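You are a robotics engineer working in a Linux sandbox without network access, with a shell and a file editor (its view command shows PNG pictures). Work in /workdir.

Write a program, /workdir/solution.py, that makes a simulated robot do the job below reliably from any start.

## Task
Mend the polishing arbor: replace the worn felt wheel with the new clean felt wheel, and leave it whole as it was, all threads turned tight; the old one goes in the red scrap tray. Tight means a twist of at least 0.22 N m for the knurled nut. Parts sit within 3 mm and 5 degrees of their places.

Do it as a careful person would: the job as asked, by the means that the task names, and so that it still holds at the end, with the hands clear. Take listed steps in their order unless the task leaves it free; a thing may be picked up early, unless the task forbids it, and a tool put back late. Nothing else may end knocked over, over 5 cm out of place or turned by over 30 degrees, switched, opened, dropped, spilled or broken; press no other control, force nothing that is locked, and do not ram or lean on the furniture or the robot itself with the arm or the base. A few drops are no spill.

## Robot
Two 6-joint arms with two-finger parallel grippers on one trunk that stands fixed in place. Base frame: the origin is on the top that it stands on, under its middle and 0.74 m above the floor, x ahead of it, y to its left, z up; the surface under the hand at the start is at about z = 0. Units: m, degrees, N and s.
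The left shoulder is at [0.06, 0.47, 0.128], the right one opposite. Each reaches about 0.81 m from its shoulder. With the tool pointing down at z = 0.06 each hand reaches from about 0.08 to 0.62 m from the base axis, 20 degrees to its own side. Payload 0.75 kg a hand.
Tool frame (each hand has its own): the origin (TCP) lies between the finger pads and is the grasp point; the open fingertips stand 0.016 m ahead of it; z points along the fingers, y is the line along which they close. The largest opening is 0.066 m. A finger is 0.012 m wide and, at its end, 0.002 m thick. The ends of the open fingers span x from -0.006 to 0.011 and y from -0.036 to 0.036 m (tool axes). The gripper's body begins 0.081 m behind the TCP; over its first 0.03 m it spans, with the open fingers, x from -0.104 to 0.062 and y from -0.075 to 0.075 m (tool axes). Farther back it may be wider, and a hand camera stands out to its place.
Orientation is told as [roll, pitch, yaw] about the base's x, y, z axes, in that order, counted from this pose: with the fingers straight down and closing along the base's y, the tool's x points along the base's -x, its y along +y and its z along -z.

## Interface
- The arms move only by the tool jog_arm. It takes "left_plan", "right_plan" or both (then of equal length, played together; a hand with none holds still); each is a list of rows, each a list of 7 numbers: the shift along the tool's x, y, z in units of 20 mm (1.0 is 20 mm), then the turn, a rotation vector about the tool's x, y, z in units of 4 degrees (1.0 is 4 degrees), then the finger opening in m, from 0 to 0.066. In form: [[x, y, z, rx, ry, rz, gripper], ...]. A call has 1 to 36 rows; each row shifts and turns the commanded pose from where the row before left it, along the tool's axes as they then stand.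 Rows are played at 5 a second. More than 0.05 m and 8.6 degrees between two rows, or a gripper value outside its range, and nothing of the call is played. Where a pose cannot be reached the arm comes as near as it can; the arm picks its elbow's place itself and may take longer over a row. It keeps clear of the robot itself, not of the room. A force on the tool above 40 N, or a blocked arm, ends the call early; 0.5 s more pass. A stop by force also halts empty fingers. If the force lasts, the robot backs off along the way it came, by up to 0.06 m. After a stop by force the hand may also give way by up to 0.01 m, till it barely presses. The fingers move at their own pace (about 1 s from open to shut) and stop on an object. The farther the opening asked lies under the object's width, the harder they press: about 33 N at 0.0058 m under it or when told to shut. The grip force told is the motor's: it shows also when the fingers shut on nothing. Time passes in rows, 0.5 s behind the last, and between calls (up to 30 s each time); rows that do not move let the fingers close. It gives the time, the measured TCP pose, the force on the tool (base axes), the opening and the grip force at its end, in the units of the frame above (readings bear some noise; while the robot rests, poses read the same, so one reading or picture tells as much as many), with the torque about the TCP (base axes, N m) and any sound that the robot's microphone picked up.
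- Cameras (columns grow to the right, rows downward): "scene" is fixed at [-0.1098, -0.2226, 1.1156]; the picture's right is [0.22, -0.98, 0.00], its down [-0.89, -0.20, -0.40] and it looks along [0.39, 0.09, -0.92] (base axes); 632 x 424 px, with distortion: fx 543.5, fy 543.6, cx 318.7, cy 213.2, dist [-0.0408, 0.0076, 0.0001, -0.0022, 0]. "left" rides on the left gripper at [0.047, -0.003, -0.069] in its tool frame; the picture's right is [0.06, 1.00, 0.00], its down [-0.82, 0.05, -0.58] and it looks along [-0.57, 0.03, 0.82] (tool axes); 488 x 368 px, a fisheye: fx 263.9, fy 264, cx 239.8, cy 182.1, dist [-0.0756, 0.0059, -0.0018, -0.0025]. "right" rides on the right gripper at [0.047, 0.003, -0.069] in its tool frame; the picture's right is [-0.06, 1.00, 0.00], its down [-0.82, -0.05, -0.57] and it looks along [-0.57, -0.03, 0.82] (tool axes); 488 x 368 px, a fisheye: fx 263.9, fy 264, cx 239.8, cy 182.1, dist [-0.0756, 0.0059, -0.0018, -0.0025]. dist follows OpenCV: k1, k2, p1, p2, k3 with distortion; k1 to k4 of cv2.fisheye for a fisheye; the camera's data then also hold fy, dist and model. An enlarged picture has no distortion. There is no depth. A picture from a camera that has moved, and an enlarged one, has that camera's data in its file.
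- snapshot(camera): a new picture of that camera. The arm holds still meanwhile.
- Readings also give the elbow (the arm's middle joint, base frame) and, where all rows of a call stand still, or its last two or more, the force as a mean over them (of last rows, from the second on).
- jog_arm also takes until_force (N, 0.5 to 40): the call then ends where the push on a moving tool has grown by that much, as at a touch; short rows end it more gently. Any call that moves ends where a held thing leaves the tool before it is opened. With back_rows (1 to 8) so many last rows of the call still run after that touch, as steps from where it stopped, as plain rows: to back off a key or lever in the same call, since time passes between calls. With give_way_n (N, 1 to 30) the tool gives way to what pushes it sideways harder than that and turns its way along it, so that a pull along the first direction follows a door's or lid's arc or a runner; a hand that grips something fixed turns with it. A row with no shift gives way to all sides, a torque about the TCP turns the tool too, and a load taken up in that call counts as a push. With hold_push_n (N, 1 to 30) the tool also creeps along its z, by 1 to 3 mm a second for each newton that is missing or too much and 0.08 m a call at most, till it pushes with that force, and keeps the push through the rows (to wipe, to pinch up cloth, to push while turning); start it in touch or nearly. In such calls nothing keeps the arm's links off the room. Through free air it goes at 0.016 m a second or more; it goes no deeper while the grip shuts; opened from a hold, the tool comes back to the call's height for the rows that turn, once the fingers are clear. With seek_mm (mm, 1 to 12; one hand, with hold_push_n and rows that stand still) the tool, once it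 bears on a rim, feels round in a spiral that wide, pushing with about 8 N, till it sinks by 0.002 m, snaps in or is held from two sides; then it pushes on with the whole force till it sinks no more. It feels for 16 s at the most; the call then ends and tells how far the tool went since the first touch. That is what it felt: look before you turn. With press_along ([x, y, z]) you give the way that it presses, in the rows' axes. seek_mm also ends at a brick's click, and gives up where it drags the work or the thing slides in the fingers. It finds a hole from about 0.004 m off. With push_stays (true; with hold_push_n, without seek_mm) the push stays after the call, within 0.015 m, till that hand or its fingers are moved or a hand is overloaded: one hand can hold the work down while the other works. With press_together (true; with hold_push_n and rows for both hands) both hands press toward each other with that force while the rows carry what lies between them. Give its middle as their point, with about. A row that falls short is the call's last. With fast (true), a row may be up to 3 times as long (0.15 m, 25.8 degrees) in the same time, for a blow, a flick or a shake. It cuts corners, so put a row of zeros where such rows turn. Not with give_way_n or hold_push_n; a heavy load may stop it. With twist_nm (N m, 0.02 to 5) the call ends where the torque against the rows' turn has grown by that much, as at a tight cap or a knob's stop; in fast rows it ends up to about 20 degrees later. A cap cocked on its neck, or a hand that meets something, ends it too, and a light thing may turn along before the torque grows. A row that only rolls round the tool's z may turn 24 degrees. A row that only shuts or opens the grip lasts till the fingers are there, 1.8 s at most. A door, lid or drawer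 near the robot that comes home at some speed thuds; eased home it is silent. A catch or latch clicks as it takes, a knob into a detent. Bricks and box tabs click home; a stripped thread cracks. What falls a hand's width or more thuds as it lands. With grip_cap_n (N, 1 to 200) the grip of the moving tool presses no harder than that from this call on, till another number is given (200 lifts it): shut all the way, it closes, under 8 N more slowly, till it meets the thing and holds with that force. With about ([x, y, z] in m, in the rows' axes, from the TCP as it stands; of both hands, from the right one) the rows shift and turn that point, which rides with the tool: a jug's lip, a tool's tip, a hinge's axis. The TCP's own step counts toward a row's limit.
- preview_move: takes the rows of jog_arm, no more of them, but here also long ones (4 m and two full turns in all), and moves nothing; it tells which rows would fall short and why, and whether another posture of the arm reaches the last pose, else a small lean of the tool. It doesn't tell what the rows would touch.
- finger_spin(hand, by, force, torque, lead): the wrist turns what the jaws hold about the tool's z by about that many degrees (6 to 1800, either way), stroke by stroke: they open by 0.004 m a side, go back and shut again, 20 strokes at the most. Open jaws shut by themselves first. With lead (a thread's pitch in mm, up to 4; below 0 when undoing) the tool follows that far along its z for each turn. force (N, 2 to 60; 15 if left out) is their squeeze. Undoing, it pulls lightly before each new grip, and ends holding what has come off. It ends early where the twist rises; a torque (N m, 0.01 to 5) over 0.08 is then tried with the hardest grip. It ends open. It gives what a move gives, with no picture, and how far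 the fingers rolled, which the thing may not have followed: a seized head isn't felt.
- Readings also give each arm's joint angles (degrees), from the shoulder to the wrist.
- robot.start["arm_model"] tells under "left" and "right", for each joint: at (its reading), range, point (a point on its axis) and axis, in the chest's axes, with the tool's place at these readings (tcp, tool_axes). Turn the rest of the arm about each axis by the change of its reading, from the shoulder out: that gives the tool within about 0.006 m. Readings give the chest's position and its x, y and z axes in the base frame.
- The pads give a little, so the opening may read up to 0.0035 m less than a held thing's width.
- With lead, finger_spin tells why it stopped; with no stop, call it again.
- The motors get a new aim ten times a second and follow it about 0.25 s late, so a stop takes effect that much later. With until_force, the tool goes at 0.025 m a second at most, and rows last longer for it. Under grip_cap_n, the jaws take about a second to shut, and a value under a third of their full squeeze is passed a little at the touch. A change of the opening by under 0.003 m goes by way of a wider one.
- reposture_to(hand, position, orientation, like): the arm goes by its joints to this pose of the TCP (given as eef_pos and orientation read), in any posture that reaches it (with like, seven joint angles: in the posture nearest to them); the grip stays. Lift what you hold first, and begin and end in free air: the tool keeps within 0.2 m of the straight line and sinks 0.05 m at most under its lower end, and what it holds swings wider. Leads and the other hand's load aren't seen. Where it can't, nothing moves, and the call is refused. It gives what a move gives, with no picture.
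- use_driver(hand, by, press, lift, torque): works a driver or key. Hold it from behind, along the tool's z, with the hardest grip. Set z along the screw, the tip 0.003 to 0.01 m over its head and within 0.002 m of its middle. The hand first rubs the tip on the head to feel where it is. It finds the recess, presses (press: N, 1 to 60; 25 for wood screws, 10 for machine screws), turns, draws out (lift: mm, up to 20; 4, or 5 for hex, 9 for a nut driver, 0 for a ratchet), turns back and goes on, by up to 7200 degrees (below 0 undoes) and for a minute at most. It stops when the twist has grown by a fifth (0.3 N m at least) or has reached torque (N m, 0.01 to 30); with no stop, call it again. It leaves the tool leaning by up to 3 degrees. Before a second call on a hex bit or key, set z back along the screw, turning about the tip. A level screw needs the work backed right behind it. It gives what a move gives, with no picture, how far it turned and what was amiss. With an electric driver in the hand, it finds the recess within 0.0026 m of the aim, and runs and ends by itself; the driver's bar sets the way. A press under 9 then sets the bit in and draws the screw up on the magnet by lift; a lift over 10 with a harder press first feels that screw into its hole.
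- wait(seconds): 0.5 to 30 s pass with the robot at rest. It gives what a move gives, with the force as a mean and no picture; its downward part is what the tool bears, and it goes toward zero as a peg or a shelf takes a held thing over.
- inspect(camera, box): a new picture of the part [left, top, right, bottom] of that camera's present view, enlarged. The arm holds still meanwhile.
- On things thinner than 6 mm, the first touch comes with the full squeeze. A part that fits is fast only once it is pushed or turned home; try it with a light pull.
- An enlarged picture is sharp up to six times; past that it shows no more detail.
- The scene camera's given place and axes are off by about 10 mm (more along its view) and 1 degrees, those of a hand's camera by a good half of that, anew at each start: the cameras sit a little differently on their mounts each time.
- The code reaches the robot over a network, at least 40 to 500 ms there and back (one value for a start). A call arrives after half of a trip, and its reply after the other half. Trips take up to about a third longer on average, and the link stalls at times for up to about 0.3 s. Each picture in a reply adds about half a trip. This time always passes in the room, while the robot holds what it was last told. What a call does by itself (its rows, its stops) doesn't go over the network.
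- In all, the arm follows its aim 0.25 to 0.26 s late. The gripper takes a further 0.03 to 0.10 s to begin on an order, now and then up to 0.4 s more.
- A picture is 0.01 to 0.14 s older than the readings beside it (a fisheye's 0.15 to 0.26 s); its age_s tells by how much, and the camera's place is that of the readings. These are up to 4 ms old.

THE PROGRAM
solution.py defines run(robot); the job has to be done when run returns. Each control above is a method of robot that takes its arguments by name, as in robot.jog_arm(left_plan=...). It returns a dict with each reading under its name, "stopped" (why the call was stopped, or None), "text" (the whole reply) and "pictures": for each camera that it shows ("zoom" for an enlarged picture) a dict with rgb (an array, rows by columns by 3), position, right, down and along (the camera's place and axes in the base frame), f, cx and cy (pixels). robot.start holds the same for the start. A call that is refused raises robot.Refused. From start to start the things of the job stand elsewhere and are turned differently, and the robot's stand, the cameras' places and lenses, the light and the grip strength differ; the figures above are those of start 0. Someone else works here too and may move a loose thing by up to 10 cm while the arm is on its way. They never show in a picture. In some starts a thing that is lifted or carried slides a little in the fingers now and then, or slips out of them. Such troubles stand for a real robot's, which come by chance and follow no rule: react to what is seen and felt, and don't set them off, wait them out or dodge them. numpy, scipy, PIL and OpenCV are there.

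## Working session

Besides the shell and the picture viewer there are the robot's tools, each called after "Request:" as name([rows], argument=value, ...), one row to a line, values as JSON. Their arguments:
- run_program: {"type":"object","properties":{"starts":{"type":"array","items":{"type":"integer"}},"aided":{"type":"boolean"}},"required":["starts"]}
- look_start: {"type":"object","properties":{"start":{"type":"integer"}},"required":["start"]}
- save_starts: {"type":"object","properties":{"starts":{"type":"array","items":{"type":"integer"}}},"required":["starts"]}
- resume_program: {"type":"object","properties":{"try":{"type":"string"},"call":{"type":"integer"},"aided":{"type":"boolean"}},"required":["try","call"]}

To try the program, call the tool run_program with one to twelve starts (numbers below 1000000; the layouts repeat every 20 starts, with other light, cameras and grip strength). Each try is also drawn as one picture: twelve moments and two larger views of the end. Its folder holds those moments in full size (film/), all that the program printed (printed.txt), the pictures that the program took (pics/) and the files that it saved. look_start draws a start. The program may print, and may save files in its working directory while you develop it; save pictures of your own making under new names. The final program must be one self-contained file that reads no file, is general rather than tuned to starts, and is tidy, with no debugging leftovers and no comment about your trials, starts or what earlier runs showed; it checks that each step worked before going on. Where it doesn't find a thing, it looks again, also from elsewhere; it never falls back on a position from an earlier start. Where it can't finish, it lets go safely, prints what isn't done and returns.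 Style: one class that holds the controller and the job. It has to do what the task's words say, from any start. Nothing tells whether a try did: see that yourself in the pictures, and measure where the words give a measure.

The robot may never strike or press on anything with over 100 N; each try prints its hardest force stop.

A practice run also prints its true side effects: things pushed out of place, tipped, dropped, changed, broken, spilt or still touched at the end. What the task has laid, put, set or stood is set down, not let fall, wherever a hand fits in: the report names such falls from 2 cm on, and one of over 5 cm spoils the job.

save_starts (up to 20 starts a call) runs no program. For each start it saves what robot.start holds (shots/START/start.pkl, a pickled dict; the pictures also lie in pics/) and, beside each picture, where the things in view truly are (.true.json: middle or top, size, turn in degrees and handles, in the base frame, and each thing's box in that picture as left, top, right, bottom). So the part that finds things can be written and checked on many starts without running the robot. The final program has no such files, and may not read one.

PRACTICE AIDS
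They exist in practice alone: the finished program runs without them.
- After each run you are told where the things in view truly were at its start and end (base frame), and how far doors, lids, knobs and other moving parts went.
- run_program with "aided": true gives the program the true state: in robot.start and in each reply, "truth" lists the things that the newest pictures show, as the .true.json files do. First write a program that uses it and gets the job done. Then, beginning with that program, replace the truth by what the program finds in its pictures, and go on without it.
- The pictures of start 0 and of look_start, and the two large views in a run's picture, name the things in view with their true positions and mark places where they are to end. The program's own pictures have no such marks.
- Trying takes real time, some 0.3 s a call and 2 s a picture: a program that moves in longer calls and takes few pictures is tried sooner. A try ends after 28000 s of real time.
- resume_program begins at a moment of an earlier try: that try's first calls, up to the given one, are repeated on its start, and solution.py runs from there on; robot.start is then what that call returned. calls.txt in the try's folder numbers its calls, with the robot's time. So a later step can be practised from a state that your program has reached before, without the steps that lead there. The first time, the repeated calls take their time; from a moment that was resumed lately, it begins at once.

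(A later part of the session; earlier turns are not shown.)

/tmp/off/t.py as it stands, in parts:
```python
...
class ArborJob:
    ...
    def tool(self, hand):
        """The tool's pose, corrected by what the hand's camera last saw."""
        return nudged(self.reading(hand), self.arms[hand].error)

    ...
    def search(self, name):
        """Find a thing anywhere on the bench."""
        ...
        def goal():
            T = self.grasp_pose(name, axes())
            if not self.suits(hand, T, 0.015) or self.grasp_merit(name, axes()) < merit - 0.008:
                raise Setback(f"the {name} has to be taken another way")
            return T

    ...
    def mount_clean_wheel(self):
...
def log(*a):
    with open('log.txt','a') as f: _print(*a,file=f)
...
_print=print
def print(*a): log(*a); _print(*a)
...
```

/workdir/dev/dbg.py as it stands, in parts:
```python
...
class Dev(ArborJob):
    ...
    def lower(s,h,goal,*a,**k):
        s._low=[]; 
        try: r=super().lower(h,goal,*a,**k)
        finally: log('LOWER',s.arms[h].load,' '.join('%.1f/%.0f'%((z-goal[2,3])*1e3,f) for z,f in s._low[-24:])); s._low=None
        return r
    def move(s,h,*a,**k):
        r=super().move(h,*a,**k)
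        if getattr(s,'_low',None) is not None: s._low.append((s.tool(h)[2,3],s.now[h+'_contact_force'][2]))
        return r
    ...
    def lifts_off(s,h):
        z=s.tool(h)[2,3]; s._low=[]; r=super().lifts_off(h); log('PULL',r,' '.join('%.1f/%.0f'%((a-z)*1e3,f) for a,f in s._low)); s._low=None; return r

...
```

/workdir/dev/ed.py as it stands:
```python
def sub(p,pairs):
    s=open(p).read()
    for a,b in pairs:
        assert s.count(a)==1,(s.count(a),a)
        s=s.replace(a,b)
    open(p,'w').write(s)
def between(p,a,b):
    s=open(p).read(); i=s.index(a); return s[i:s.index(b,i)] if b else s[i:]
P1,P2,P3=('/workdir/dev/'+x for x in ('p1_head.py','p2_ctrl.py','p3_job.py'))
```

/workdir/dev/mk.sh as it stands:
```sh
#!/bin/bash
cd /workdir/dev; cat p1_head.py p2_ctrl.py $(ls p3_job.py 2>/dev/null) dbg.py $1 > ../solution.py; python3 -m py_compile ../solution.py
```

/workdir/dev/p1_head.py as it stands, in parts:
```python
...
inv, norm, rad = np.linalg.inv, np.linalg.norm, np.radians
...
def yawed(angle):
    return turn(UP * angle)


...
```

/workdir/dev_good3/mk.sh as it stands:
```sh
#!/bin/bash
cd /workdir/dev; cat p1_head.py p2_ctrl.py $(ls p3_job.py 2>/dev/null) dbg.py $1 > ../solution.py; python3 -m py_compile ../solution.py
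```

```bash
cd /workdir/runs; sed -n '920,931p;1080,1091p' 040_start16/log.txt | cut -c1-220; grep -n -v "^   fit\|^CREEP\|TRUTH" 040_start16/log.txt | awk -F: '$1>1108 && $1<1420' | grep -v "NOTE clean" | cut -c1-180 | head -90
```

```text
#263 455s jog_ar l 20  [298.5 -24.4 196.6] [0.7, -20.0, -34.0] F [-5.8, 12.8, -5.2] M -0.05 g 0.0659 0.0 
CREEP mm   0.0  -0.1   0.0 deg   0.0   0.0   0.0
   fit v265 0.76 stud:0.21 flange:0.78 screw:0.85 plate:0.85 fill 0.96 moved mm   1.9 -10.8   0.7 deg  -0.7  -0.4  -0.2
   fit v265 0.74 stud:0.17 flange:0.77 screw:0.79 plate:0.85 fill 0.96 moved mm   1.8 -10.8   0.7 deg  -0.7  -0.4  -0.2
   fit v265 0.19 stud:0.27 flange:0.12 screw:0.08 plate:0.28 fill 0.69 moved mm   1.7  -0.1   0.5 deg   0.3  -1.5   0.3
   fit v265 0.74 stud:0.17 flange:0.81 screw:0.85 plate:0.79 fill 0.96 moved mm  -0.0   0.0   0.0 deg  -0.7  -0.4  -0.2
CREEP mm   0.0   0.0  -1.1 deg   0.1   0.0   0.0
   fit v268 0.74 stud:0.16 flange:0.78 screw:0.87 plate:0.82 fill 0.96 moved mm  -0.0   0.1  -0.1 deg   0.0   0.0   0.0
   fit v268 0.75 stud:0.18 flange:0.80 screw:0.84 plate:0.82 fill 0.96 moved mm  -0.0   0.1  -0.1 deg   0.0   0.0   0.0
   fit v268 0.75 stud:0.16 flange:0.81 screw:0.77 plate:0.86 fill 0.96 moved mm  -0.0   0.1  -0.2 deg   0.0   0.1   0.0
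   fit v268 0.73 stud:0.18 flange:0.79 screw:0.80 plate:0.81 fill 0.96 moved mm  -0.0   0.0  -0.0 deg   0.0   0.0   0.0
#270 467s jog_ar l 21  [397.5  74.8 189.1] [0.6, -20.4, -138.6] F [-3.3, 2.6, 0.4] M -0.01 g 0.0659 0.1 
#390 613s jog_ar l 10  [306.3 -31.2 196.6] [1.6, -21.6, -63.0] F [-6.3, 13.0, -4.6] M -0.02 g 0.0659 0.1 
CREEP mm   0.1  -0.2   0.2 deg   0.0   0.0   0.0
   fit v392 0.73 stud:0.13 flange:0.83 screw:0.75 plate:0.80 fill 0.93 moved mm   1.5  -0.2   0.2 deg  -0.2  -0.3   0.2
   fit v392 0.72 stud:0.13 flange:0.81 screw:0.77 plate:0.78 fill 0.93 moved mm   1.5  -0.2   0.2 deg  -0.2  -0.3   0.2
   fit v392 0.72 stud:0.13 flange:0.80 screw:0.77 plate:0.82 fill 0.93 moved mm   1.5  -0.2   0.2 deg  -0.2  -0.3   0.2
   fit v392 0.74 stud:0.13 flange:0.84 screw:0.76 plate:0.84 fill 0.93 moved mm   0.0  -0.0  -0.0 deg  -0.2  -0.3   0.2
CREEP mm  -0.1  -0.1  -2.0 deg   0.3   0.1   0.0
   fit v395 0.73 stud:0.14 flange:0.84 screw:0.78 plate:0.78 fill 0.93 moved mm  -0.4   0.0   0.2 deg   0.0   0.0   0.0
   fit v395 0.75 stud:0.14 flange:0.89 screw:0.78 plate:0.78 fill 0.93 moved mm  -0.4   0.0   0.2 deg   0.0   0.0   0.0
   fit v395 0.76 stud:0.10 flange:0.88 screw:0.80 plate:0.82 fill 0.93 moved mm  -0.4   0.0   0.2 deg   0.0   0.0   0.0
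   fit v395 0.73 stud:0.10 flange:0.88 screw:0.74 plate:0.78 fill 0.93 moved mm  -0.0  -0.0  -0.0 deg   0.0   0.0   0.0
#397 623s jog_ar l 9  [326.9 143.3 194.9] [2.1, -20.6, -80.6] F [7.8, -7.2, 1.8] M 0.04 g 0.0659 0.0 
1110:#404 632s jog_ar l 2  [323.5 145.   47.9] [1.2, -19.3, -80.9] F [0.1, -0.8, 4.0] M -0.1 g 0.0659 0.1 
1119:#415 644s jog_ar l 3  [320.3 150.9  50.4] [1.4, -18.6, -80.4] F [-5.1, 4.2, -0.2] M 0.1 g 0.0477 33.3 
1120:#416 647s jog_ar l 12  [317.4 156.4 116.7] [1.5, -18.0, -80.0] F [0.5, -0.3, -6.5] M 0.05 g 0.0477 33.0 
1127:HOLD True clean wheel mm   0.4   0.2  -0.3 deg   0.1  -0.1   0.1 pos [13.4 -0.1 47.9]
1128:#419 651s jog_ar l 5  [312.2 169.1 186.4] [2.1, -16.8, -79.1] F [1.2, -0.1, -7.0] M 0.03 g 0.0477 32.4 
1129:#420 654s jog_ar l 10  [298.7 -20.2 199.4] [0.9, -18.5, -62.9] F [-6.8, 13.2, -6.2] M -0.04 g 0.0477 32.3 
1136:HOLD True clean wheel mm   0.2  -0.0   0.1 deg  -0.0   0.2  -0.1 pos [13.5 -0.1 48. ]
1137:#423 658s jog_ar l 2  [299.2 -24.9 180. ] [0.7, -17.3, -63.7] F [-5.7, 10.3, -4.3] M -0.01 g 0.0477 32.7 
1138:LOWER clean wheel 60.6/3 56.8/2 55.5/2 53.9/1 53.1/6 46.9/2 45.7/-2 44.2/4 42.4/5 41.9/10 32.9/9 32.8/1 32.8/10
1145:HOLD True clean wheel mm   4.4   0.1  -2.0 deg  -0.6   7.0  -1.0 pos [18.  0. 46.]
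1146:#442 678s jog_ar l 7  [303.3 -34.  191.9] [0.2, -19.5, -64.3] F [-5.0, 9.0, -6.1] M -0.03 g 0.0477 32.6 
1147:Setback: the clean wheel does not go down on the flange.
1148:RECOVER
1149:== saved recover442 at call 442
1150:#443 681s jog_ar l 11  [301.1 189.3 196.1] [-0.6, -26.9, -48.1] F [5.2, -7.5, 1.6] M -0.01 g 0.0473 32.8 
1151:#444 683s jog_ar l 5  [307.2 186.5 119.1] [-0.3, -26.1, -47.9] F [0.4, -0.4, 3.3] M 0.04 g 0.0473 32.5 
1158:HOLD True clean wheel mm   2.0   0.1   4.9 deg   0.9  -0.5   2.0 pos [19.9  0.1 50.9]
1159:#448 687s jog_ar l 3  [306.2 186.3  69.2] [-0.2, -25.5, -48.3] F [0.6, -0.7, 2.7] M -0.03 g 0.0473 32.7 
1160:LOWER clean wheel 8.6/-3 8.7/-2 8.8/-0
1163:#453 693s jog_ar l 3  [303.6 186.9  63.2] [-0.2, -25.8, -48.9] F [-3.7, 2.0, 0.4] M -0.02 g 0.066 0.0 
1164:#454 695s jog_ar l 5  [301.9 187.6  99.7] [-0.3, -25.4, -49.2] F [-0.1, 0.6, -7.0] M -0.08 g 0.066 0.2 
1173:#457 700s jog_ar l 5  [295.5 197.4 192.2] [-0.4, -25.4, -49.3] F [0.5, -1.1, -6.0] M 0.0 g 0.066 0.0 
1174:#458 703s jog_ar l 11  [296.5 -24.8 206.1] [0.7, -19.1, -64.0] F [-5.6, 12.9, -5.1] M -0.03 g 0.066 0.1 
1180:#461 706s jog_ar l 2  [298.7 -30.9 188.6] [0.5, -19.1, -63.9] F [0.0, -2.3, 4.1] M 0.0 g 0.066 0.1 
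1186:#464 712s jog_ar l 11  [310.4 183.2 196. ] [0.3, -19.9, -49.9] F [6.3, -7.1, 2.4] M -0.02 g 0.066 0.1 
1187:#465 714s jog_ar l 5  [310.  182.  121.5] [0.5, -19.3, -49.7] F [1.9, -0.6, 4.4] M 0.05 g 0.066 0.1 
1196:#468 717s jog_ar l 2  [308.7 181.   79.8] [0.2, -19.1, -50.0] F [0.5, -1.6, 4.0] M -0.02 g 0.066 0.1 
1205:#471 721s jog_ar l 2  [307.7 183.5  49.2] [0.5, -19.1, -50.3] F [1.5, -0.5, 3.2] M 0.04 g 0.066 0.1 
1214:#481 732s jog_ar l 3  [304.1 186.5  50.5] [0.5, -19.1, -50.1] F [-0.5, 0.6, 0.4] M -0.04 g 0.0474 32.5 
1215:#482 735s jog_ar l 12  [298.4 193.8 118.3] [0.4, -18.2, -50.2] F [0.9, -0.6, -7.6] M -0.03 g 0.0474 33.2 
1222:HOLD True clean wheel mm  -0.1  -0.2  -0.1 deg   0.2  -0.3   0.3 pos [13.6 -0.1 48. ]
1223:#485 739s jog_ar l 3  [288.1 206.  187.8] [0.5, -17.8, -50.3] F [0.1, -0.7, -6.0] M -0.04 g 0.0474 32.9 
1224:#486 742s jog_ar l 11  [294.8 -19.1 201.5] [0.8, -18.3, -63.8] F [-6.4, 13.8, -6.5] M -0.03 g 0.0474 32.7 
1231:HOLD True clean wheel mm   0.1   0.0   0.0 deg  -0.0   0.1  -0.2 pos [13.7 -0.1 48. ]
1232:#489 745s jog_ar l 2  [297.8 -25.  180.2] [0.6, -17.0, -64.3] F [-6.0, 11.8, -5.2] M 0.02 g 0.0474 33.1 
1233:LOWER clean wheel 59.2/-2 60.1/-2 60.6/2
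1240:HOLD True clean wheel mm  -0.0   0.0  -0.0 deg  -0.0  -0.0   0.0 pos [13.7 -0.1 48. ]
1241:LOWER clean wheel 66.8/-2 66.9/0 63.6/2 61.6/3 59.1/2 50.1/2 49.3/-2 48.6/3 46.6/3 44.7/-0 42.9/7 42.4/8 41.2/9 35.6/11 35.2/7 35.1/12
1248:HOLD True clean wheel mm   7.0   0.2  -3.4 deg  -0.8  11.2  -0.8 pos [20.7  0.2 44.5]
1249:#521 779s jog_ar l 8  [303.2 -36.9 193.4] [0.4, -20.3, -64.3] F [-4.5, 8.0, -6.6] M -0.05 g 0.0474 33.0 
1250:Setback: the clean wheel does not go down on the flange.
1251:RECOVER
1252:== saved recover521 at call 521
1253:#522 783s jog_ar l 11  [303.9 187.3 200.9] [-0.5, -31.4, -48.3] F [5.7, -7.4, 1.8] M 0.02 g 0.0474 33.3 
1254:#523 784s jog_ar l 5  [307.9 183.6 121.3] [-0.3, -30.6, -48.4] F [-0.5, -1.4, 2.7] M -0.02 g 0.0474 33.3 
1261:HOLD True clean wheel mm  -1.0  -0.0   0.7 deg   0.4  -1.7   0.5 pos [19.7  0.1 45.2]
1262:#527 789s jog_ar l 3  [305.9 185.   63.4] [-0.2, -28.6, -48.2] F [1.0, -0.4, 3.1] M 0.07 g 0.0474 32.7 
1263:LOWER clean wheel 8.5/-4 8.5/-1 8.6/1
1266:#532 794s jog_ar l 3  [305.8 187.4  57.2] [0.1, -29.1, -48.0] F [-3.2, 2.8, -1.0] M -0.06 g 0.0662 0.0 
1267:#533 796s jog_ar l 5  [305.9 188.4  96.7] [0.4, -28.9, -48.0] F [0.5, -0.2, -6.2] M -0.02 g 0.0662 0.0 
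1276:#536 801s jog_ar l 5  [299.6 195.2 190.4] [0.4, -28.9, -48.1] F [-0.1, -0.7, -5.8] M -0.01 g 0.0662 0.0 
1277:#537 804s jog_ar l 11  [298.2 -23.6 204.9] [0.6, -18.7, -63.9] F [-7.4, 13.0, -5.8] M 0.05 g 0.0662 0.1 
1288:#543 813s jog_ar l 11  [311.  182.8 195.2] [0.0, -19.8, -48.2] F [6.7, -7.5, 3.0] M 0.0 g 0.0662 0.1 
1289:#544 815s jog_ar l 5  [314.3 179.9 120.5] [0.4, -19.6, -48.1] F [0.3, -1.2, 4.5] M 0.02 g 0.0662 0.0 
1298:#547 818s jog_ar l 2  [312.1 180.7  78.9] [0.4, -19.1, -48.5] F [0.9, -0.6, 4.2] M -0.01 g 0.0662 0.0 
1307:#550 822s jog_ar l 2  [310.4 182.2  49.6] [0.4, -19.1, -48.6] F [-0.2, -1.1, 3.6] M 0.03 g 0.0662 0.2 
1316:#556 829s jog_ar l 3  [306.7 186.4  50.1] [0.5, -19.1, -48.3] F [2.6, -3.7, 0.1] M 0.09 g 0.0475 33.2 
1317:#557 833s jog_ar l 12  [302.1 191.3 118. ] [0.4, -19.0, -48.2] F [1.1, -2.4, 2.8] M 0.02 g 0.0 24.1 stopped in row 12 (left hand): the held thing left the tool; the commanded 
1318:Setback: the clean wheel slipped out of the fingers.
1319:RECOVER
1320:== saved recover557 at call 557
1321:#559 836s jog_ar l 3  [293.8 198.5 132.2] [0.2, -16.9, -48.5] F [0.9, -1.0, -5.9] M -0.01 g 0.0654 0.1 
1322:#560 838s jog_ar l 5  [284.7 206.9 190.9] [0.3, -15.6, -49.1] F [-0.6, -0.1, -5.9] M 0.02 g 0.0654 0.0 
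1336:#565 845s jog_ar l 11  [294.2 -18.3 210.1] [0.3, -16.6, -64.0] F [-6.6, 13.1, -6.2] M 0.02 g 0.0654 0.0 
1342:#568 848s jog_ar l 2  [297.5 -25.3 189.5] [0.2, -16.7, -64.0] F [-0.1, -0.7, 2.7] M 0.0 g 0.0654 0.0 
1348:#571 854s jog_ar l 11  [297.6 198.1 192.9] [0.3, -17.5, -49.1] F [5.7, -7.5, 3.4] M 0.03 g 0.0654 0.0 
1349:#572 856s jog_ar l 5  [300.7 195.1 118.4] [0.4, -17.8, -49.2] F [0.6, -1.0, 4.4] M -0.02 g 0.0654 0.0 
1358:#575 860s jog_ar l 2  [303.  193.   80.2] [0.4, -18.7, -48.6] F [1.0, -0.3, 4.4] M 0.04 g 0.0654 0.1 
1367:#578 863s jog_ar l 2  [302.7 193.   51.2] [0.3, -19.1, -48.5] F [1.6, -0.9, 3.5] M 0.01 g 0.0654 0.0 
1376:#582 868s jog_ar l 3  [301.9 193.3  49.8] [0.4, -19.1, -48.3] F [6.4, -6.8, -1.2] M -0.06 g 0.0474 33.1 
1377:#583 872s jog_ar l 12  [297.7 196.5 117. ] [0.5, -18.3, -48.4] F [-0.2, -1.4, -7.6] M -0.01 g 0.0474 32.8 
1384:HOLD True clean wheel mm  -0.3   0.4   0.3 deg  -0.1  -0.1  -0.2 pos [12.5 -0.  47.5]
1385:#586 876s jog_ar l 5  [293.7 200.5 185.5] [0.5, -17.7, -48.3] F [0.4, -0.7, -7.7] M 0.04 g 0.0474 32.7 
1386:#587 879s jog_ar l 11  [299.8 -29.8 195.9] [0.3, -18.4, -63.7] F [-6.8, 13.4, -6.7] M 0.0 g 0.0474 33.0 
1393:HOLD True clean wheel mm   0.1   0.0   0.0 deg   0.1   0.1   0.4 pos [12.6 -0.  47.5]
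1394:#590 882s jog_ar l 2  [300.6 -32.2 182.7] [0.3, -19.1, -63.7] F [5.4, -9.9, 2.3] M 0.0 g 0.0474 33.1 
1395:LOWER clean wheel 59.4/3 54.7/3 51.9/2 47.7/2 44.8/2 44.3/2 42.7/3 41.5/10 33.4/3 32.9/-2 32.0/2 27.9/1 25.4/6 22.5/8 22.0/13 21.0/15
1402:HOLD True clean wheel mm   1.8   0.1  -0.7 deg  -0.4   2.7  -0.8 pos [14.3  0.1 46.8]
1403:LOWER clean wheel 16.2/2 13.8/1 13.6/3 4.9/1 4.1/2 1.0/2 0.7/1 0.5/14
1410:HOLD True clean wheel mm   0.3   0.1  -0.2 deg  -0.4   0.5  -0.8 pos [14.6  0.1 46.6]
1412:#628 921s jog_ar l 3  [301.4 -31.4 122.9] [0.3, -22.4, -65.2] F [2.6, -7.2, 1.0] M 0.01 g 0.0662 0.0 
1413:#629 923s jog_ar l 5  [300.8 -30.8 159.4] [0.3, -22.0, -65.2] F [0.4, -0.7, -5.3] M 0.0 g 0.0662 0.1 
```

```bash
cd /workdir/runs; cat > /workdir/dev/mountstat.py <<'EOF'
import sys,re,glob
for f in sys.argv[1:]:
    L=open(f+'/log.txt').read().split('\n')
    try: i=L.index('STEP mount_clean_wheel')
    except ValueError: print(f,'-'); continue
    j=next((k for k in range(i+1,len(L)) if L[k].startswith('STEP')),len(L))
    out=[];low=False
    for l in L[i:j]:
        if l.startswith('LOWER clean'):
            out.append('L'+l.split()[-1]); low=True
        elif l.startswith('HOLD') and low:
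            m=re.search(r'deg +(\S+) +(\S+) +(\S+)',l); out.append('(%s,%s)'%m.group(1,2)); low=False
        elif l.startswith('Setback'): out.append('SETBACK'); low=False
    lean=[l for l in L[i:j] if l.startswith('#')]
    print(f,' '.join(out)[:230])
EOF
python3 /workdir/dev/mountstat.py 037_* 038_* 039_* 040_*
```

```text
037_start205 SETBACK L0.4/14 (-0.2,0.2)
037_start217 L41.4/10 (-0.0,1.8) L-0.2/15 (0.0,0.5)
037_start218 L0.0/13 (-0.0,0.5)
037_start224 L14.5/14 (-0.2,2.1) L0.1/14 (0.1,0.1)
037_start230 L22.9/14 (-0.1,3.3) L0.5/14 (-0.4,0.3)
037_start235 L0.1/14 (0.0,0.6)
037_start251 L-0.2/14 (0.0,-0.1)
037_start277 L47.2/3 (-0.0,0.0) L-0.1/14 (0.0,0.3)
037_start278 L0.1/15 (0.1,-0.0)
037_start284 L0.2/14 (-0.0,0.6)
037_start285 L41.2/9 (-0.3,1.8) L-0.0/16 (-0.1,0.6)
037_start289 L14.3/14 (-0.2,2.2) L-0.2/14 (-0.1,0.4)
038_start1 L-0.5/14 (-0.0,0.2)
038_start101 L5.7/15 (-0.2,0.1)
038_start102 L-0.0/14 (-0.6,0.6)
038_start118 L0.1/16 (0.1,0.5)
038_start123 L0.0/14 (-0.0,0.2)
038_start125 L41.9/6 (-0.2,1.9) L16.5/16 (0.0,2.3) L0.1/14 (-0.3,0.5)
038_start128 L0.2/14 (-0.1,0.9)
038_start130 L0.2/14 (-0.4,0.4)
038_start2 L0.3/12 (-0.4,0.6)
038_start205 -
038_start224 L0.5/14 (-0.0,0.4)
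038_start9 L-0.0/14 (-0.1,0.2)
039_start0 -
039_start1 L-0.6/13 (0.0,0.4)
039_start10 L-0.2/15 (-0.4,1.1)
039_start11 -
039_start2 L23.5/13 (-0.2,3.4) L0.4/12 (-0.1,0.6)
039_start3 L5.8/13 (-0.3,0.5)
039_start4 L34.4/10 (-0.6,8.8) L34.4/7 (-0.5,8.4) L34.4/7 (0.8,9.2) L34.7/11 (1.0,10.1) L35.5/12 (-2.0,10.9) L36.6/3 (0.0,0.0) L87.4/3 (0.0,0.0) L145.2/2 (0.0,0.0) L202.9/1 (0.0,0.0) L266.0/5 (0.0,0.0) L63.8/-0 (0.0,0.0) L126.1/1 (0.0,0.0) L
039_start5 -
039_start6 L0.1/15 (-0.1,0.4)
039_start7 -
039_start8 L-0.0/13 (-0.1,-0.0)
039_start9 L0.4/14 (-0.0,0.7)
040_start0 -
040_start11 -
040_start12 L0.5/14 (-0.2,0.9)
040_start13 L41.3/13 (-0.1,0.8) L0.3/14 (0.2,0.1)
040_start14 L0.0/15 (-0.2,0.6)
040_start15 L0.0/14 (-0.3,0.5)
040_start16 L41.3/12 (-0.2,3.8) L43.0/4 (-0.1,0.9) L41.8/11 (0.1,2.2) L42.8/6 (-0.2,1.8) L43.3/10 (0.1,0.3) L41.7/11 (-0.1,1.8) L42.2/11 (0.4,2.8) L41.9/14 (-0.1,4.6) L36.1/13 (-0.7,6.7) SETBACK L1.9/9 (0.1,-0.1) L32.8/10 (-0.6,7.0) SETBACK L
040_start18 -
040_start4 L42.2/8 (-0.4,4.0) L33.6/7 (-0.3,7.3) SETBACK L0.6/14 (-0.1,0.1) L42.3/8 (-0.2,2.9) L42.9/5 (0.0,0.4) L42.6/6 (-0.0,1.4) L41.8/7 (-0.1,3.8) L40.5/8 (-0.0,7.9) SETBACK L6.1/2 (0.2,0.0) L41.1/7 (-0.4,5.3) L39.7/9 (-0.7,10.5) SETBACK
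040_start5 L0.5/14 (-0.2,1.0)
040_start7 L42.6/6 (0.1,-0.0) L-0.2/18 (0.2,0.2)
040_start8 L0.4/13 (-0.1,0.7)
```

```bash
cd /workdir/runs; cat > /workdir/dev/t50.py <<'EOF'
import glob,re
for f in sorted(glob.glob('/workdir/runs/03[789]_*')+glob.glob('/workdir/runs/040_*')):
    try: d=pickle.load(open(f+'/state_mount_clean_wheel.pkl','rb'))
    except Exception as e: continue
    L=open(f+'/log.txt').read().split('\n')
    i=L.index('STEP mount_clean_wheel'); j=next(k for k in range(i+1,len(L)) if L[k].startswith('== saved mount'))
    notes=[l for l in L[i:j] if l.startswith('NOTE clean')]
    P=[np.array(re.search(r'\[(.*?)\]',l).group(1).split(),float) for l in notes[-2:]]
    last=[l for l in L[i:j] if l.startswith('#')][-1]
    ori=np.array(eval(re.findall(r'\[(.*?)\]',last)[1])); hand=last.split()[3]
    hold=[l for l in L[i:j] if l.startswith('HOLD')][-1].split('pos')[1]
    a=d['places']['arbor'][:3,3]*1e3
    R=yawed(-rad(ori[2]))
    _print(f[-13:],hand,ori.round(),'held-seat',(R@(P[0]-a-[0,0,73])).round(1),'after',(R@(P[1]-a-[0,0,73])).round(1),hold,sum(l.startswith('LOWER clean') for l in L[i:j]))
EOF
cat /workdir/dev/off.sh; /workdir/dev/off.sh t50.py
```

```text
#!/bin/bash
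# offline test: off.sh script.py
mkdir -p /tmp/off; rm -f /tmp/off/*; cd /workdir/dev; cat p1_head.py p2_ctrl.py $(ls p3_job.py 2>/dev/null) dbg.py $1 > /tmp/off/t.py; cd /tmp/off; python3 t.py
/037_start205 l [  1. -10. -72.] held-seat [-0.9  0.3  0.4] after [-0.7 -0.3 -0.1]  [ 9.8  0.2 54. ] 1
/037_start217 l [  0.  -1. -64.] held-seat [ 0.3 -0.8 -0.2] after [-0.1 -0.2 -0.5]  [ 2.3  0.  47.5] 2
/037_start218 l [  1.  -2. -61.] held-seat [ 0.1 -0.4  0.1] after [-0.6  0.   0.1]  [ 2.1  0.1 47.9] 1
/037_start224 l [  1. -10. -60.] held-seat [-0.4 -0.4  0.1] after [-0.3 -0.3  0. ]  [ 7.1  0.2 48.5] 2
/037_start230 l [ -5. -19. -66.] held-seat [1.4 1.2 0.6] after [0.5 1.  0.3]  [12.9  0.2 47.1] 2
/037_start235 l [  1.  -9. -79.] held-seat [-0.1 -0.5  0.1] after [-0.5 -0.2 -0.3]  [ 8.  -0.  48.5] 1
/037_start251 l [  0.   3. -63.] held-seat [ 0.4 -0.2 -0.2] after [ 0.2 -0.1 -0.3]  [ 1.3  0.1 49.4] 1
/037_start277 l [  1.   1. -63.] held-seat [ 0.5 -0.7 -0.1] after [ 0.3 -0.1 -0.2]  [ 1.7 -0.3 49. ] 2
/037_start278 l [  2.  -2. -59.] held-seat [ 0.  -0.3  0.1] after [0.1 0.2 0.5]  [ 3.1  0.2 52.5] 1
/037_start284 l [  1.  -9. -61.] held-seat [-0.1 -0.4  0.3] after [-0.2 -0.6  0.3]  [ 5.9  0.1 47.9] 1
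/037_start285 l [  1. -12. -76.] held-seat [-0.6  1.3  0.1] after [-0.6  0.3  0. ]  [ 9.8 -0.  47.7] 2
/037_start289 l [ -3. -12. -63.] held-seat [ 0.7  0.5 -0.1] after [0.6 0.3 0.4]  [ 8.8  0.2 48.4] 2
ns/038_start1 l [  3.   2. -68.] held-seat [-0.3 -0.2 -0.4] after [ 0.1 -0.1 -0.5]  [ 1.6  0.1 47.8] 1
/038_start101 l [  4.   2. -68.] held-seat [-0.   0.1 -0.4] after [ 0.4  0.3 -0.3]  [ 1.4  0.2 53.8] 1
/038_start102 l [ -3. -21. -60.] held-seat [0.2 0.3 0.1] after [ 0.1 -0.1  0. ]  [16.6  0.2 47.6] 1
/038_start118 l [  1.  -3. -62.] held-seat [-0.  -0.4  0.2] after [ 0.1 -0.1  0.1]  [ 1.9  0.1 47.4] 1
/038_start123 l [  1.  -6. -61.] held-seat [ 0.4 -0.3  0.1] after [-0.2  0.1  0. ]  [ 8.   0.2 52.7] 1
/038_start125 l [  0. -14. -74.] held-seat [-0.7  0.8  0.2] after [ 0.1 -0.2  0.2]  [10.4  0.2 47.2] 3
/038_start128 l [  5.  -6. -66.] held-seat [-0.2 -0.4  0.3] after [ 0.1  0.7 -0.4]  [ 7.9 -0.  48.4] 1
/038_start130 l [ -5. -15. -68.] held-seat [1.  0.3 0.3] after [-0.3  0.4  0.5]  [12.9  0.1 55. ] 1
ns/038_start2 l [ -3. -22. -62.] held-seat [ 0.1 -0.2  0.5] after [ 0.2 -0.3  0.3]  [15.8  0.  47.1] 1
/038_start224 l [  1.  -8. -59.] held-seat [-0.1 -0.1  0.5] after [-0.6 -0.   0.4]  [ 7.1  0.2 54. ] 1
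ns/038_start9 l [ -2.  -9. -62.] held-seat [0.5 0.5 0. ] after [0.3 0.1 0.5]  [ 6.8  0.2 48.1] 1
ns/039_start1 l [  3.   2. -68.] held-seat [-0.2  0.3 -0.6] after [ 0.1  0.5 -0.5]  [ 1.   0.3 49. ] 1
s/039_start10 l [ -4. -14. -66.] held-seat [ 0.8  0.1 -0.2] after [ 0.3  0.3 -0.2]  [12.3  0.1 48.7] 1
ns/039_start2 l [ -3. -25. -61.] held-seat [0.5 0.5 0.4] after [0.3 0.2 0. ]  [18.4  0.2 46.9] 2
ns/039_start3 l [  1.  -4. -61.] held-seat [ 0.2 -0.1  0.4] after [ 0.2 -0.1  0.1]  [ 6.5  0.1 53.9] 1
ns/039_start6 l [  1. -12. -67.] held-seat [-0.2 -0.3  0.1] after [ 0.1  0.1 -0.2]  [10.2  0.  49.1] 1
ns/039_start8 l [  5.  -5. -66.] held-seat [-0.1 -0.6  0. ] after [-0.  -0.4  0. ]  [ 6.4  0.1 47.9] 1
ns/039_start9 l [ -2. -10. -62.] held-seat [-0.   0.6  0.4] after [-0.6  0.   0.3]  [ 7.3  0.  52.8] 1
s/040_start12 l [  3. -13. -64.] held-seat [-0.3 -0.3  0.5] after [-0.2  0.   0.1]  [ 7.8  0.1 48. ] 1
s/040_start13 l [   0.   -2. -104.] held-seat [-0.   0.1  0.3] after [-0.2 -0.1  0.4]  [ 0.9  0.  47.7] 2
s/040_start14 l [  3.  -8. -54.] held-seat [ 0.5 -0.6  0. ] after [0.5 0.  0.1]  [ 6.7  0.  48.3] 1
s/040_start15 l [  1.  -8. -80.] held-seat [0.3 0.  0.1] after [-0.3  0.  -0.2]  [ 6.5 -0.1 48.2] 1
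s/040_start16 l [  0. -22. -65.] held-seat [ 0.2 -0.   0.6] after [0.1 0.2 0.6]  [14.6  0.1 46.6] 17
ns/040_start5 l [  1. -10. -75.] held-seat [-1.   0.5  0.5] after [-0.5 -0.1  0.2]  [ 8.2  0.  47.8] 1
ns/040_start7 l [  3.   1. -66.] held-seat [ 0.4 -0.7 -0.1] after [0.1 0.1 0.2]  [ 0.7  0.  47.7] 2
ns/040_start8 l [  5.  -6. -65.] held-seat [ 0.2 -0.7  0.6] after [ 0.2  0.1 -0.1]  [ 6.5 -0.1 48.3] 1
```

```bash
cd /workdir/dev; python3 - <<'EOF'
from ed import *
sub('/workdir/dev/dbg.py',[
("' '.join('%.1f/%.0f'%((z-goal[2,3])*1e3,f) for z,f in s._low[-24:]))","' '.join('%.1f/%.0f(%.1f,%.1f)'%((z-goal[2,3])*1e3,f,*((goal[:3,:3].T@np.r_[p-goal[:2,3],0])[:2]*1e3)) for z,f,p in s._low[-24:]))"),
("s._low.append((s.tool(h)[2,3],s.now[h+'_contact_force'][2]))","s._low.append((s.tool(h)[2,3],s.now[h+'_contact_force'][2],s.tool(h)[:2,3]))"),
("for a,f in s._low))","for a,f,_ in s._low))")])
EOF
grep -n "== saved scrap" /workdir/runs/040_start16/log.txt /workdir/runs/040_start4/log.txt
cat > e20.py <<'EOF'
def run(robot):
    s=Dev(robot,'/workdir/runs/040_start16/state_scrap_worn_wheel.pkl')
    try: s.mount_clean_wheel()
    except Setback as e: print(e)
    print(open('log.txt').read()[-10:])
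EOF
./mk.sh e20.py
```

```text
/workdir/runs/040_start16/log.txt:916:== saved scrap_worn_wheel at call 260
/workdir/runs/040_start4/log.txt:388:== saved scrap_worn_wheel at call 163
```

Request:
resume_program(try="040_start16", call=260, aided=true)

```text
start 16: the program ran to its end; ended at 535 s after 71 calls; force stops 0; side effects: none; picture: runs/041_start16/film.png
truly, at the start (base frame, m): clean felt wheel middle [0.396, 0.079, 0.022], turned 167.0 degrees; knurled nut middle [0.305, -0.03, 0.126], turned -90.0 degrees; worn felt wheel middle [0.305, -0.03, 0.095], turned -90.0 degrees; felt scrap top [0.31, -0.26, 0.004], turned -93.0 degrees; red scrap tray middle [0.31, -0.26, 0.015], turned -93.0 degrees; leaflet middle [0.595, -0.131, 0.133], turned -93.0 degrees
truly, at the end (base frame, m): clean felt wheel middle [0.305, -0.03, 0.095], turned -91.0 degrees; knurled nut middle [0.249, -0.059, 0.021], turned -38.0 degrees; worn felt wheel middle [0.314, -0.256, 0.026], turned -110.0 degrees; felt scrap top [0.311, -0.259, 0.004], turned -93.0 degrees; red scrap tray middle [0.311, -0.259, 0.015], turned -93.0 degrees; leaflet middle [0.595, -0.131, 0.133], turned -93.0 degrees
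.1 stack
```

```bash
cd /workdir/runs; grep -v "^   fit\|^CREEP\|TRUTH" 041_start16/log.txt | cut -c1-420 | tail -22
```

```text
#271 463s jog_ar l 3  [398.4  72.9 123.8] [1.2, -19.9, -138.5] F [3.1, -2.7, 4.3] M -0.04 g 0.0659 0.1 
NOTE clean wheel [396.7  83.7  -0.9] tilt 0.8 yaw -13.0  
#274 467s jog_ar l 2  [397.9  75.8  82.6] [1.8, -20.1, -138.0] F [1.7, -1.0, 4.4] M -0.07 g 0.0659 0.0 
NOTE clean wheel [396.1  84.   -1.1] tilt 0.8 yaw -12.7  
#277 470s jog_ar l 2  [396.9  78.2  50.6] [2.0, -19.9, -137.4] F [2.0, -1.3, 3.1] M -0.04 g 0.0659 0.0 
NOTE clean wheel [395.9  84.3  -1. ] tilt 1.0 yaw -11.7  
#286 480s jog_ar l 3  [397.   78.1  49.7] [1.4, -19.7, -136.0] F [-5.7, 4.9, -0.4] M 0.11 g 0.0474 32.8 
#287 484s jog_ar l 11  [398.8  77.9 111.3] [1.0, -19.4, -135.6] F [0.8, -0.2, -6.9] M 0.08 g 0.0474 32.4 
HOLD True clean wheel mm   0.1  -0.7  -0.1 deg   0.1  -0.0  -0.0 pos [15.1  0.1 48. ]
#290 488s jog_ar l 5  [400.5  76.6 186.3] [0.5, -19.4, -135.1] F [-12.4, 11.7, -7.1] M 0.05 g 0.0474 32.4 
#291 493s jog_ar l 20  [299.5 -30.7 196.4] [0.0, -20.7, -34.5] F [-5.3, 14.4, -6.5] M -0.07 g 0.0474 32.1 
HOLD True clean wheel mm   0.1  -0.0   0.0 deg   0.2   0.1   0.3 pos [15.2  0.1 48. ]
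LOWER clean wheel 58.8/2(-0.3,-0.2) 56.7/3(-0.4,0.0) 52.2/1(0.4,0.1) 49.7/2(-0.2,0.5) 47.6/2(-0.7,0.1) 45.5/3(-0.7,-0.7) 42.4/4(-0.8,-0.5) 41.9/10(-1.1,-0.4) 35.5/3(-1.1,0.0) 32.8/1(-1.3,-0.3) 30.7/2(-1.3,-0.1) 27.4/1(-1.1,0.0) 25.7/4(-1.2,-0.1) 25.3/8(-1.1,-0.2) 24.2/11(-1.1,-0.3) 22.5/9(-1.1,-0.2) 22.1/14(-1.1,-0.2)
HOLD True clean wheel mm   1.8   0.1  -0.8 deg  -0.3   2.8  -0.3 pos [17.   0.2 47.2]
LOWER clean wheel 22.1/1(0.2,-0.6) 20.5/1(0.1,-0.4) 15.9/4(0.0,-0.1) 12.8/3(0.1,-0.3) 10.5/5(0.0,-0.5) 3.3/1(-0.0,-0.2) 0.4/0(0.2,-0.6) 0.3/1(0.2,-0.6) 0.2/2(0.2,-0.6)
HOLD True clean wheel mm  -0.0  -0.0  -0.1 deg  -0.2   0.1  -0.5 pos [17.   0.2 47.2]
NOTE clean wheel [301.1 -25.9  73.3] tilt 0.2 yaw 90.3 stack 
#328 532s jog_ar l 3  [299.8 -33.  124.1] [-0.7, -23.3, -33.9] F [-1.9, 2.4, -2.6] M 0.0 g 0.0658 0.1 
#329 533s jog_ar l 5  [300.6 -32.3 163.5] [-0.3, -23.2, -33.9] F [-0.2, -0.6, -5.8] M -0.03 g 0.0658 0.1 
NOTE clean wheel [301.2 -25.7  73.1] tilt 0.2 yaw 89.1 stack 
.1 stack 
```

```bash
cd /workdir/runs; grep -h "out of reach" 039_start*/log.txt | cut -c1-520 | head -12; grep -h -o "stopped in row.*" 04*/log.txt | sed 's/row [0-9]*/row N/' | sort | uniq -c | sort -rn | cut -c1-260 | head
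```

```text
#184 321s jog_ar l 20  [ 97.5 134.7 273.9] [-5.3, -62.8, -80.0] F [13.9, -0.8, -7.3] M 0.1 g 0.066 0.2 left hand out of reach, approached as far as the arm can: row 4 (row 4: joint 6 at its end (1 is at the shoulder); short by 0.011 m and 3.0 degrees)
#181 294s jog_ar r 7  [ 158.2 -442.5  102.3] [0.0, -0.1, 36.6] F [-1.0, -1.4, 4.3] M 0.02 g 0.0661 0.0 right hand out of reach, approached as far as the arm can: row 4 (row 4: the arm would meet the robot's body; short by 0.006 m and 0.0 degrees)
#95 189s jog_ar l 5  [249.1  61.4 200. ] [0.6, 23.5, -63.3] F [-6.7, 15.1, -6.0] M 0.01 g 0.0657 0.1 left hand out of reach, approached as far as the arm can: row 2 (row 2: joint 5 at its end (1 is at the shoulder); short by 0.012 m and 0.0 degrees)
Stopped: the work is out of reach. Not done: put on the nut and tighten it.
      5 stopped in row N (left hand): the torque grew by the amount asked; the commanded pose is now the measured one
      4 stopped in row N (right hand): the held thing left the tool; the commanded pose is now the measured one
      3 stopped in row N (right hand): the torque grew by the amount asked; the commanded pose is now the measured one
      3 stopped in row N (left hand): the held thing left the tool; the commanded pose is now the measured one
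```

```bash
cd /workdir; cat > solution.py <<'EOF'
import re, numpy as np
def run(robot):
    def go(n,dz):
        r=robot.jog_arm(left_plan=[[0,0,dz,0,0,0,0.066]]*n)
        w=robot.wait(seconds=1)
        print(n,dz,w['left_eef_pos'],w['left_orientation'],r['stopped'],[l for l in r['text'].split('\n') if 'reach' in l], [k for k in r if not k.startswith(('left','right'))])
        return r
    go(2,-1); go(2,1)
    r=go(20,-1)
    k=int(re.search(r'row (\d+)',r['text']).group(1))
    go(k,1)
    go(2,-1); go(2,1)
    r=go(10,-2.4)
    k=int(re.search(r'row (\d+)',r['text']).group(1))
    go(k,2.4)
EOF
```

```text
(no output)
```

Request:
run_program(starts=[0])

```text
start 0: the program ran to its end; ended at 24 s after 16 calls; force stops 0; side effects: none; picture: runs/042_start0/film.png
truly, at the start (base frame, m): clean felt wheel middle [0.128, 0.16, 0.022], turned -9.0 degrees; knurled nut middle [0.305, 0.12, 0.126], turned -90.0 degrees; worn felt wheel middle [0.305, 0.12, 0.095], turned -90.0 degrees; felt scrap top [0.31, -0.11, 0.004], turned -93.0 degrees; leaflet middle [0.537, 0.221, 0.133], turned -86.0 degrees
truly, at the end (base frame, m): clean felt wheel middle [0.128, 0.16, 0.022], turned -9.0 degrees; knurled nut middle [0.305, 0.12, 0.126], turned -90.0 degrees; worn felt wheel middle [0.305, 0.12, 0.095], turned -90.0 degrees; felt scrap top [0.31, -0.11, 0.004], turned -93.0 degrees; leaflet middle [0.537, 0.221, 0.133], turned -86.0 degrees; red scrap tray middle [0.31, -0.11, 0.015], turned -93.0 degrees
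2 -1 [0.3327, 0.2531, 0.3247] [0.5, 0.5, -0.1] None [] ['stopped', 'text', 'time', 'chest position', 'chest axes', 'pictures']
2 1 [0.3343, 0.2515, 0.282] [0.9, 1.0, 0.0] None [] ['stopped', 'text', 'time', 'chest position', 'chest axes', 'pictures']
20 -1 [0.3341, 0.2504, 0.3873] [0.5, 0.4, 0.0] None ['left hand out of reach, approached as far as the arm can: row 6 (row 6: joint 5 at its end (1 is at the shoulder); short by 0.019 m and 0.0 degrees)'] ['stopped', 'text', 'time', 'chest position', 'chest axes', 'pictures']
6 1 [0.3342, 0.2508, 0.2614] [1.0, 1.0, 0.0] None [] ['stopped', 'text', 'time', 'chest position', 'chest axes', 'pictures']
2 -1 [0.3327, 0.2529, 0.305] [0.5, 0.4, -0.2] None [] ['stopped', 'text', 'time', 'chest position', 'chest axes', 'pictures']
2 1 [0.3347, 0.2515, 0.2625] [1.0, 1.0, -0.1] None [] ['stopped', 'text', 'time', 'chest position', 'chest axes', 'pictures']
10 -2.4 [0.3325, 0.2525, 0.3891] [0.2, 0.1, -0.1] None ['left hand out of reach, approached as far as the arm can: row 3 (row 3: joint 5 at its end (1 is at the shoulder); short by 0.019 m and 0.0 degrees)'] ['stopped', 'text', 'time', 'chest position', 'chest axes', 'pictures']
3 2.4 [0.3315, 0.2522, 0.2414] [0.6, 0.8, 0.0] None [] ['stopped', 'text', 'time', 'chest position', 'chest axes', 'pictures']
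```

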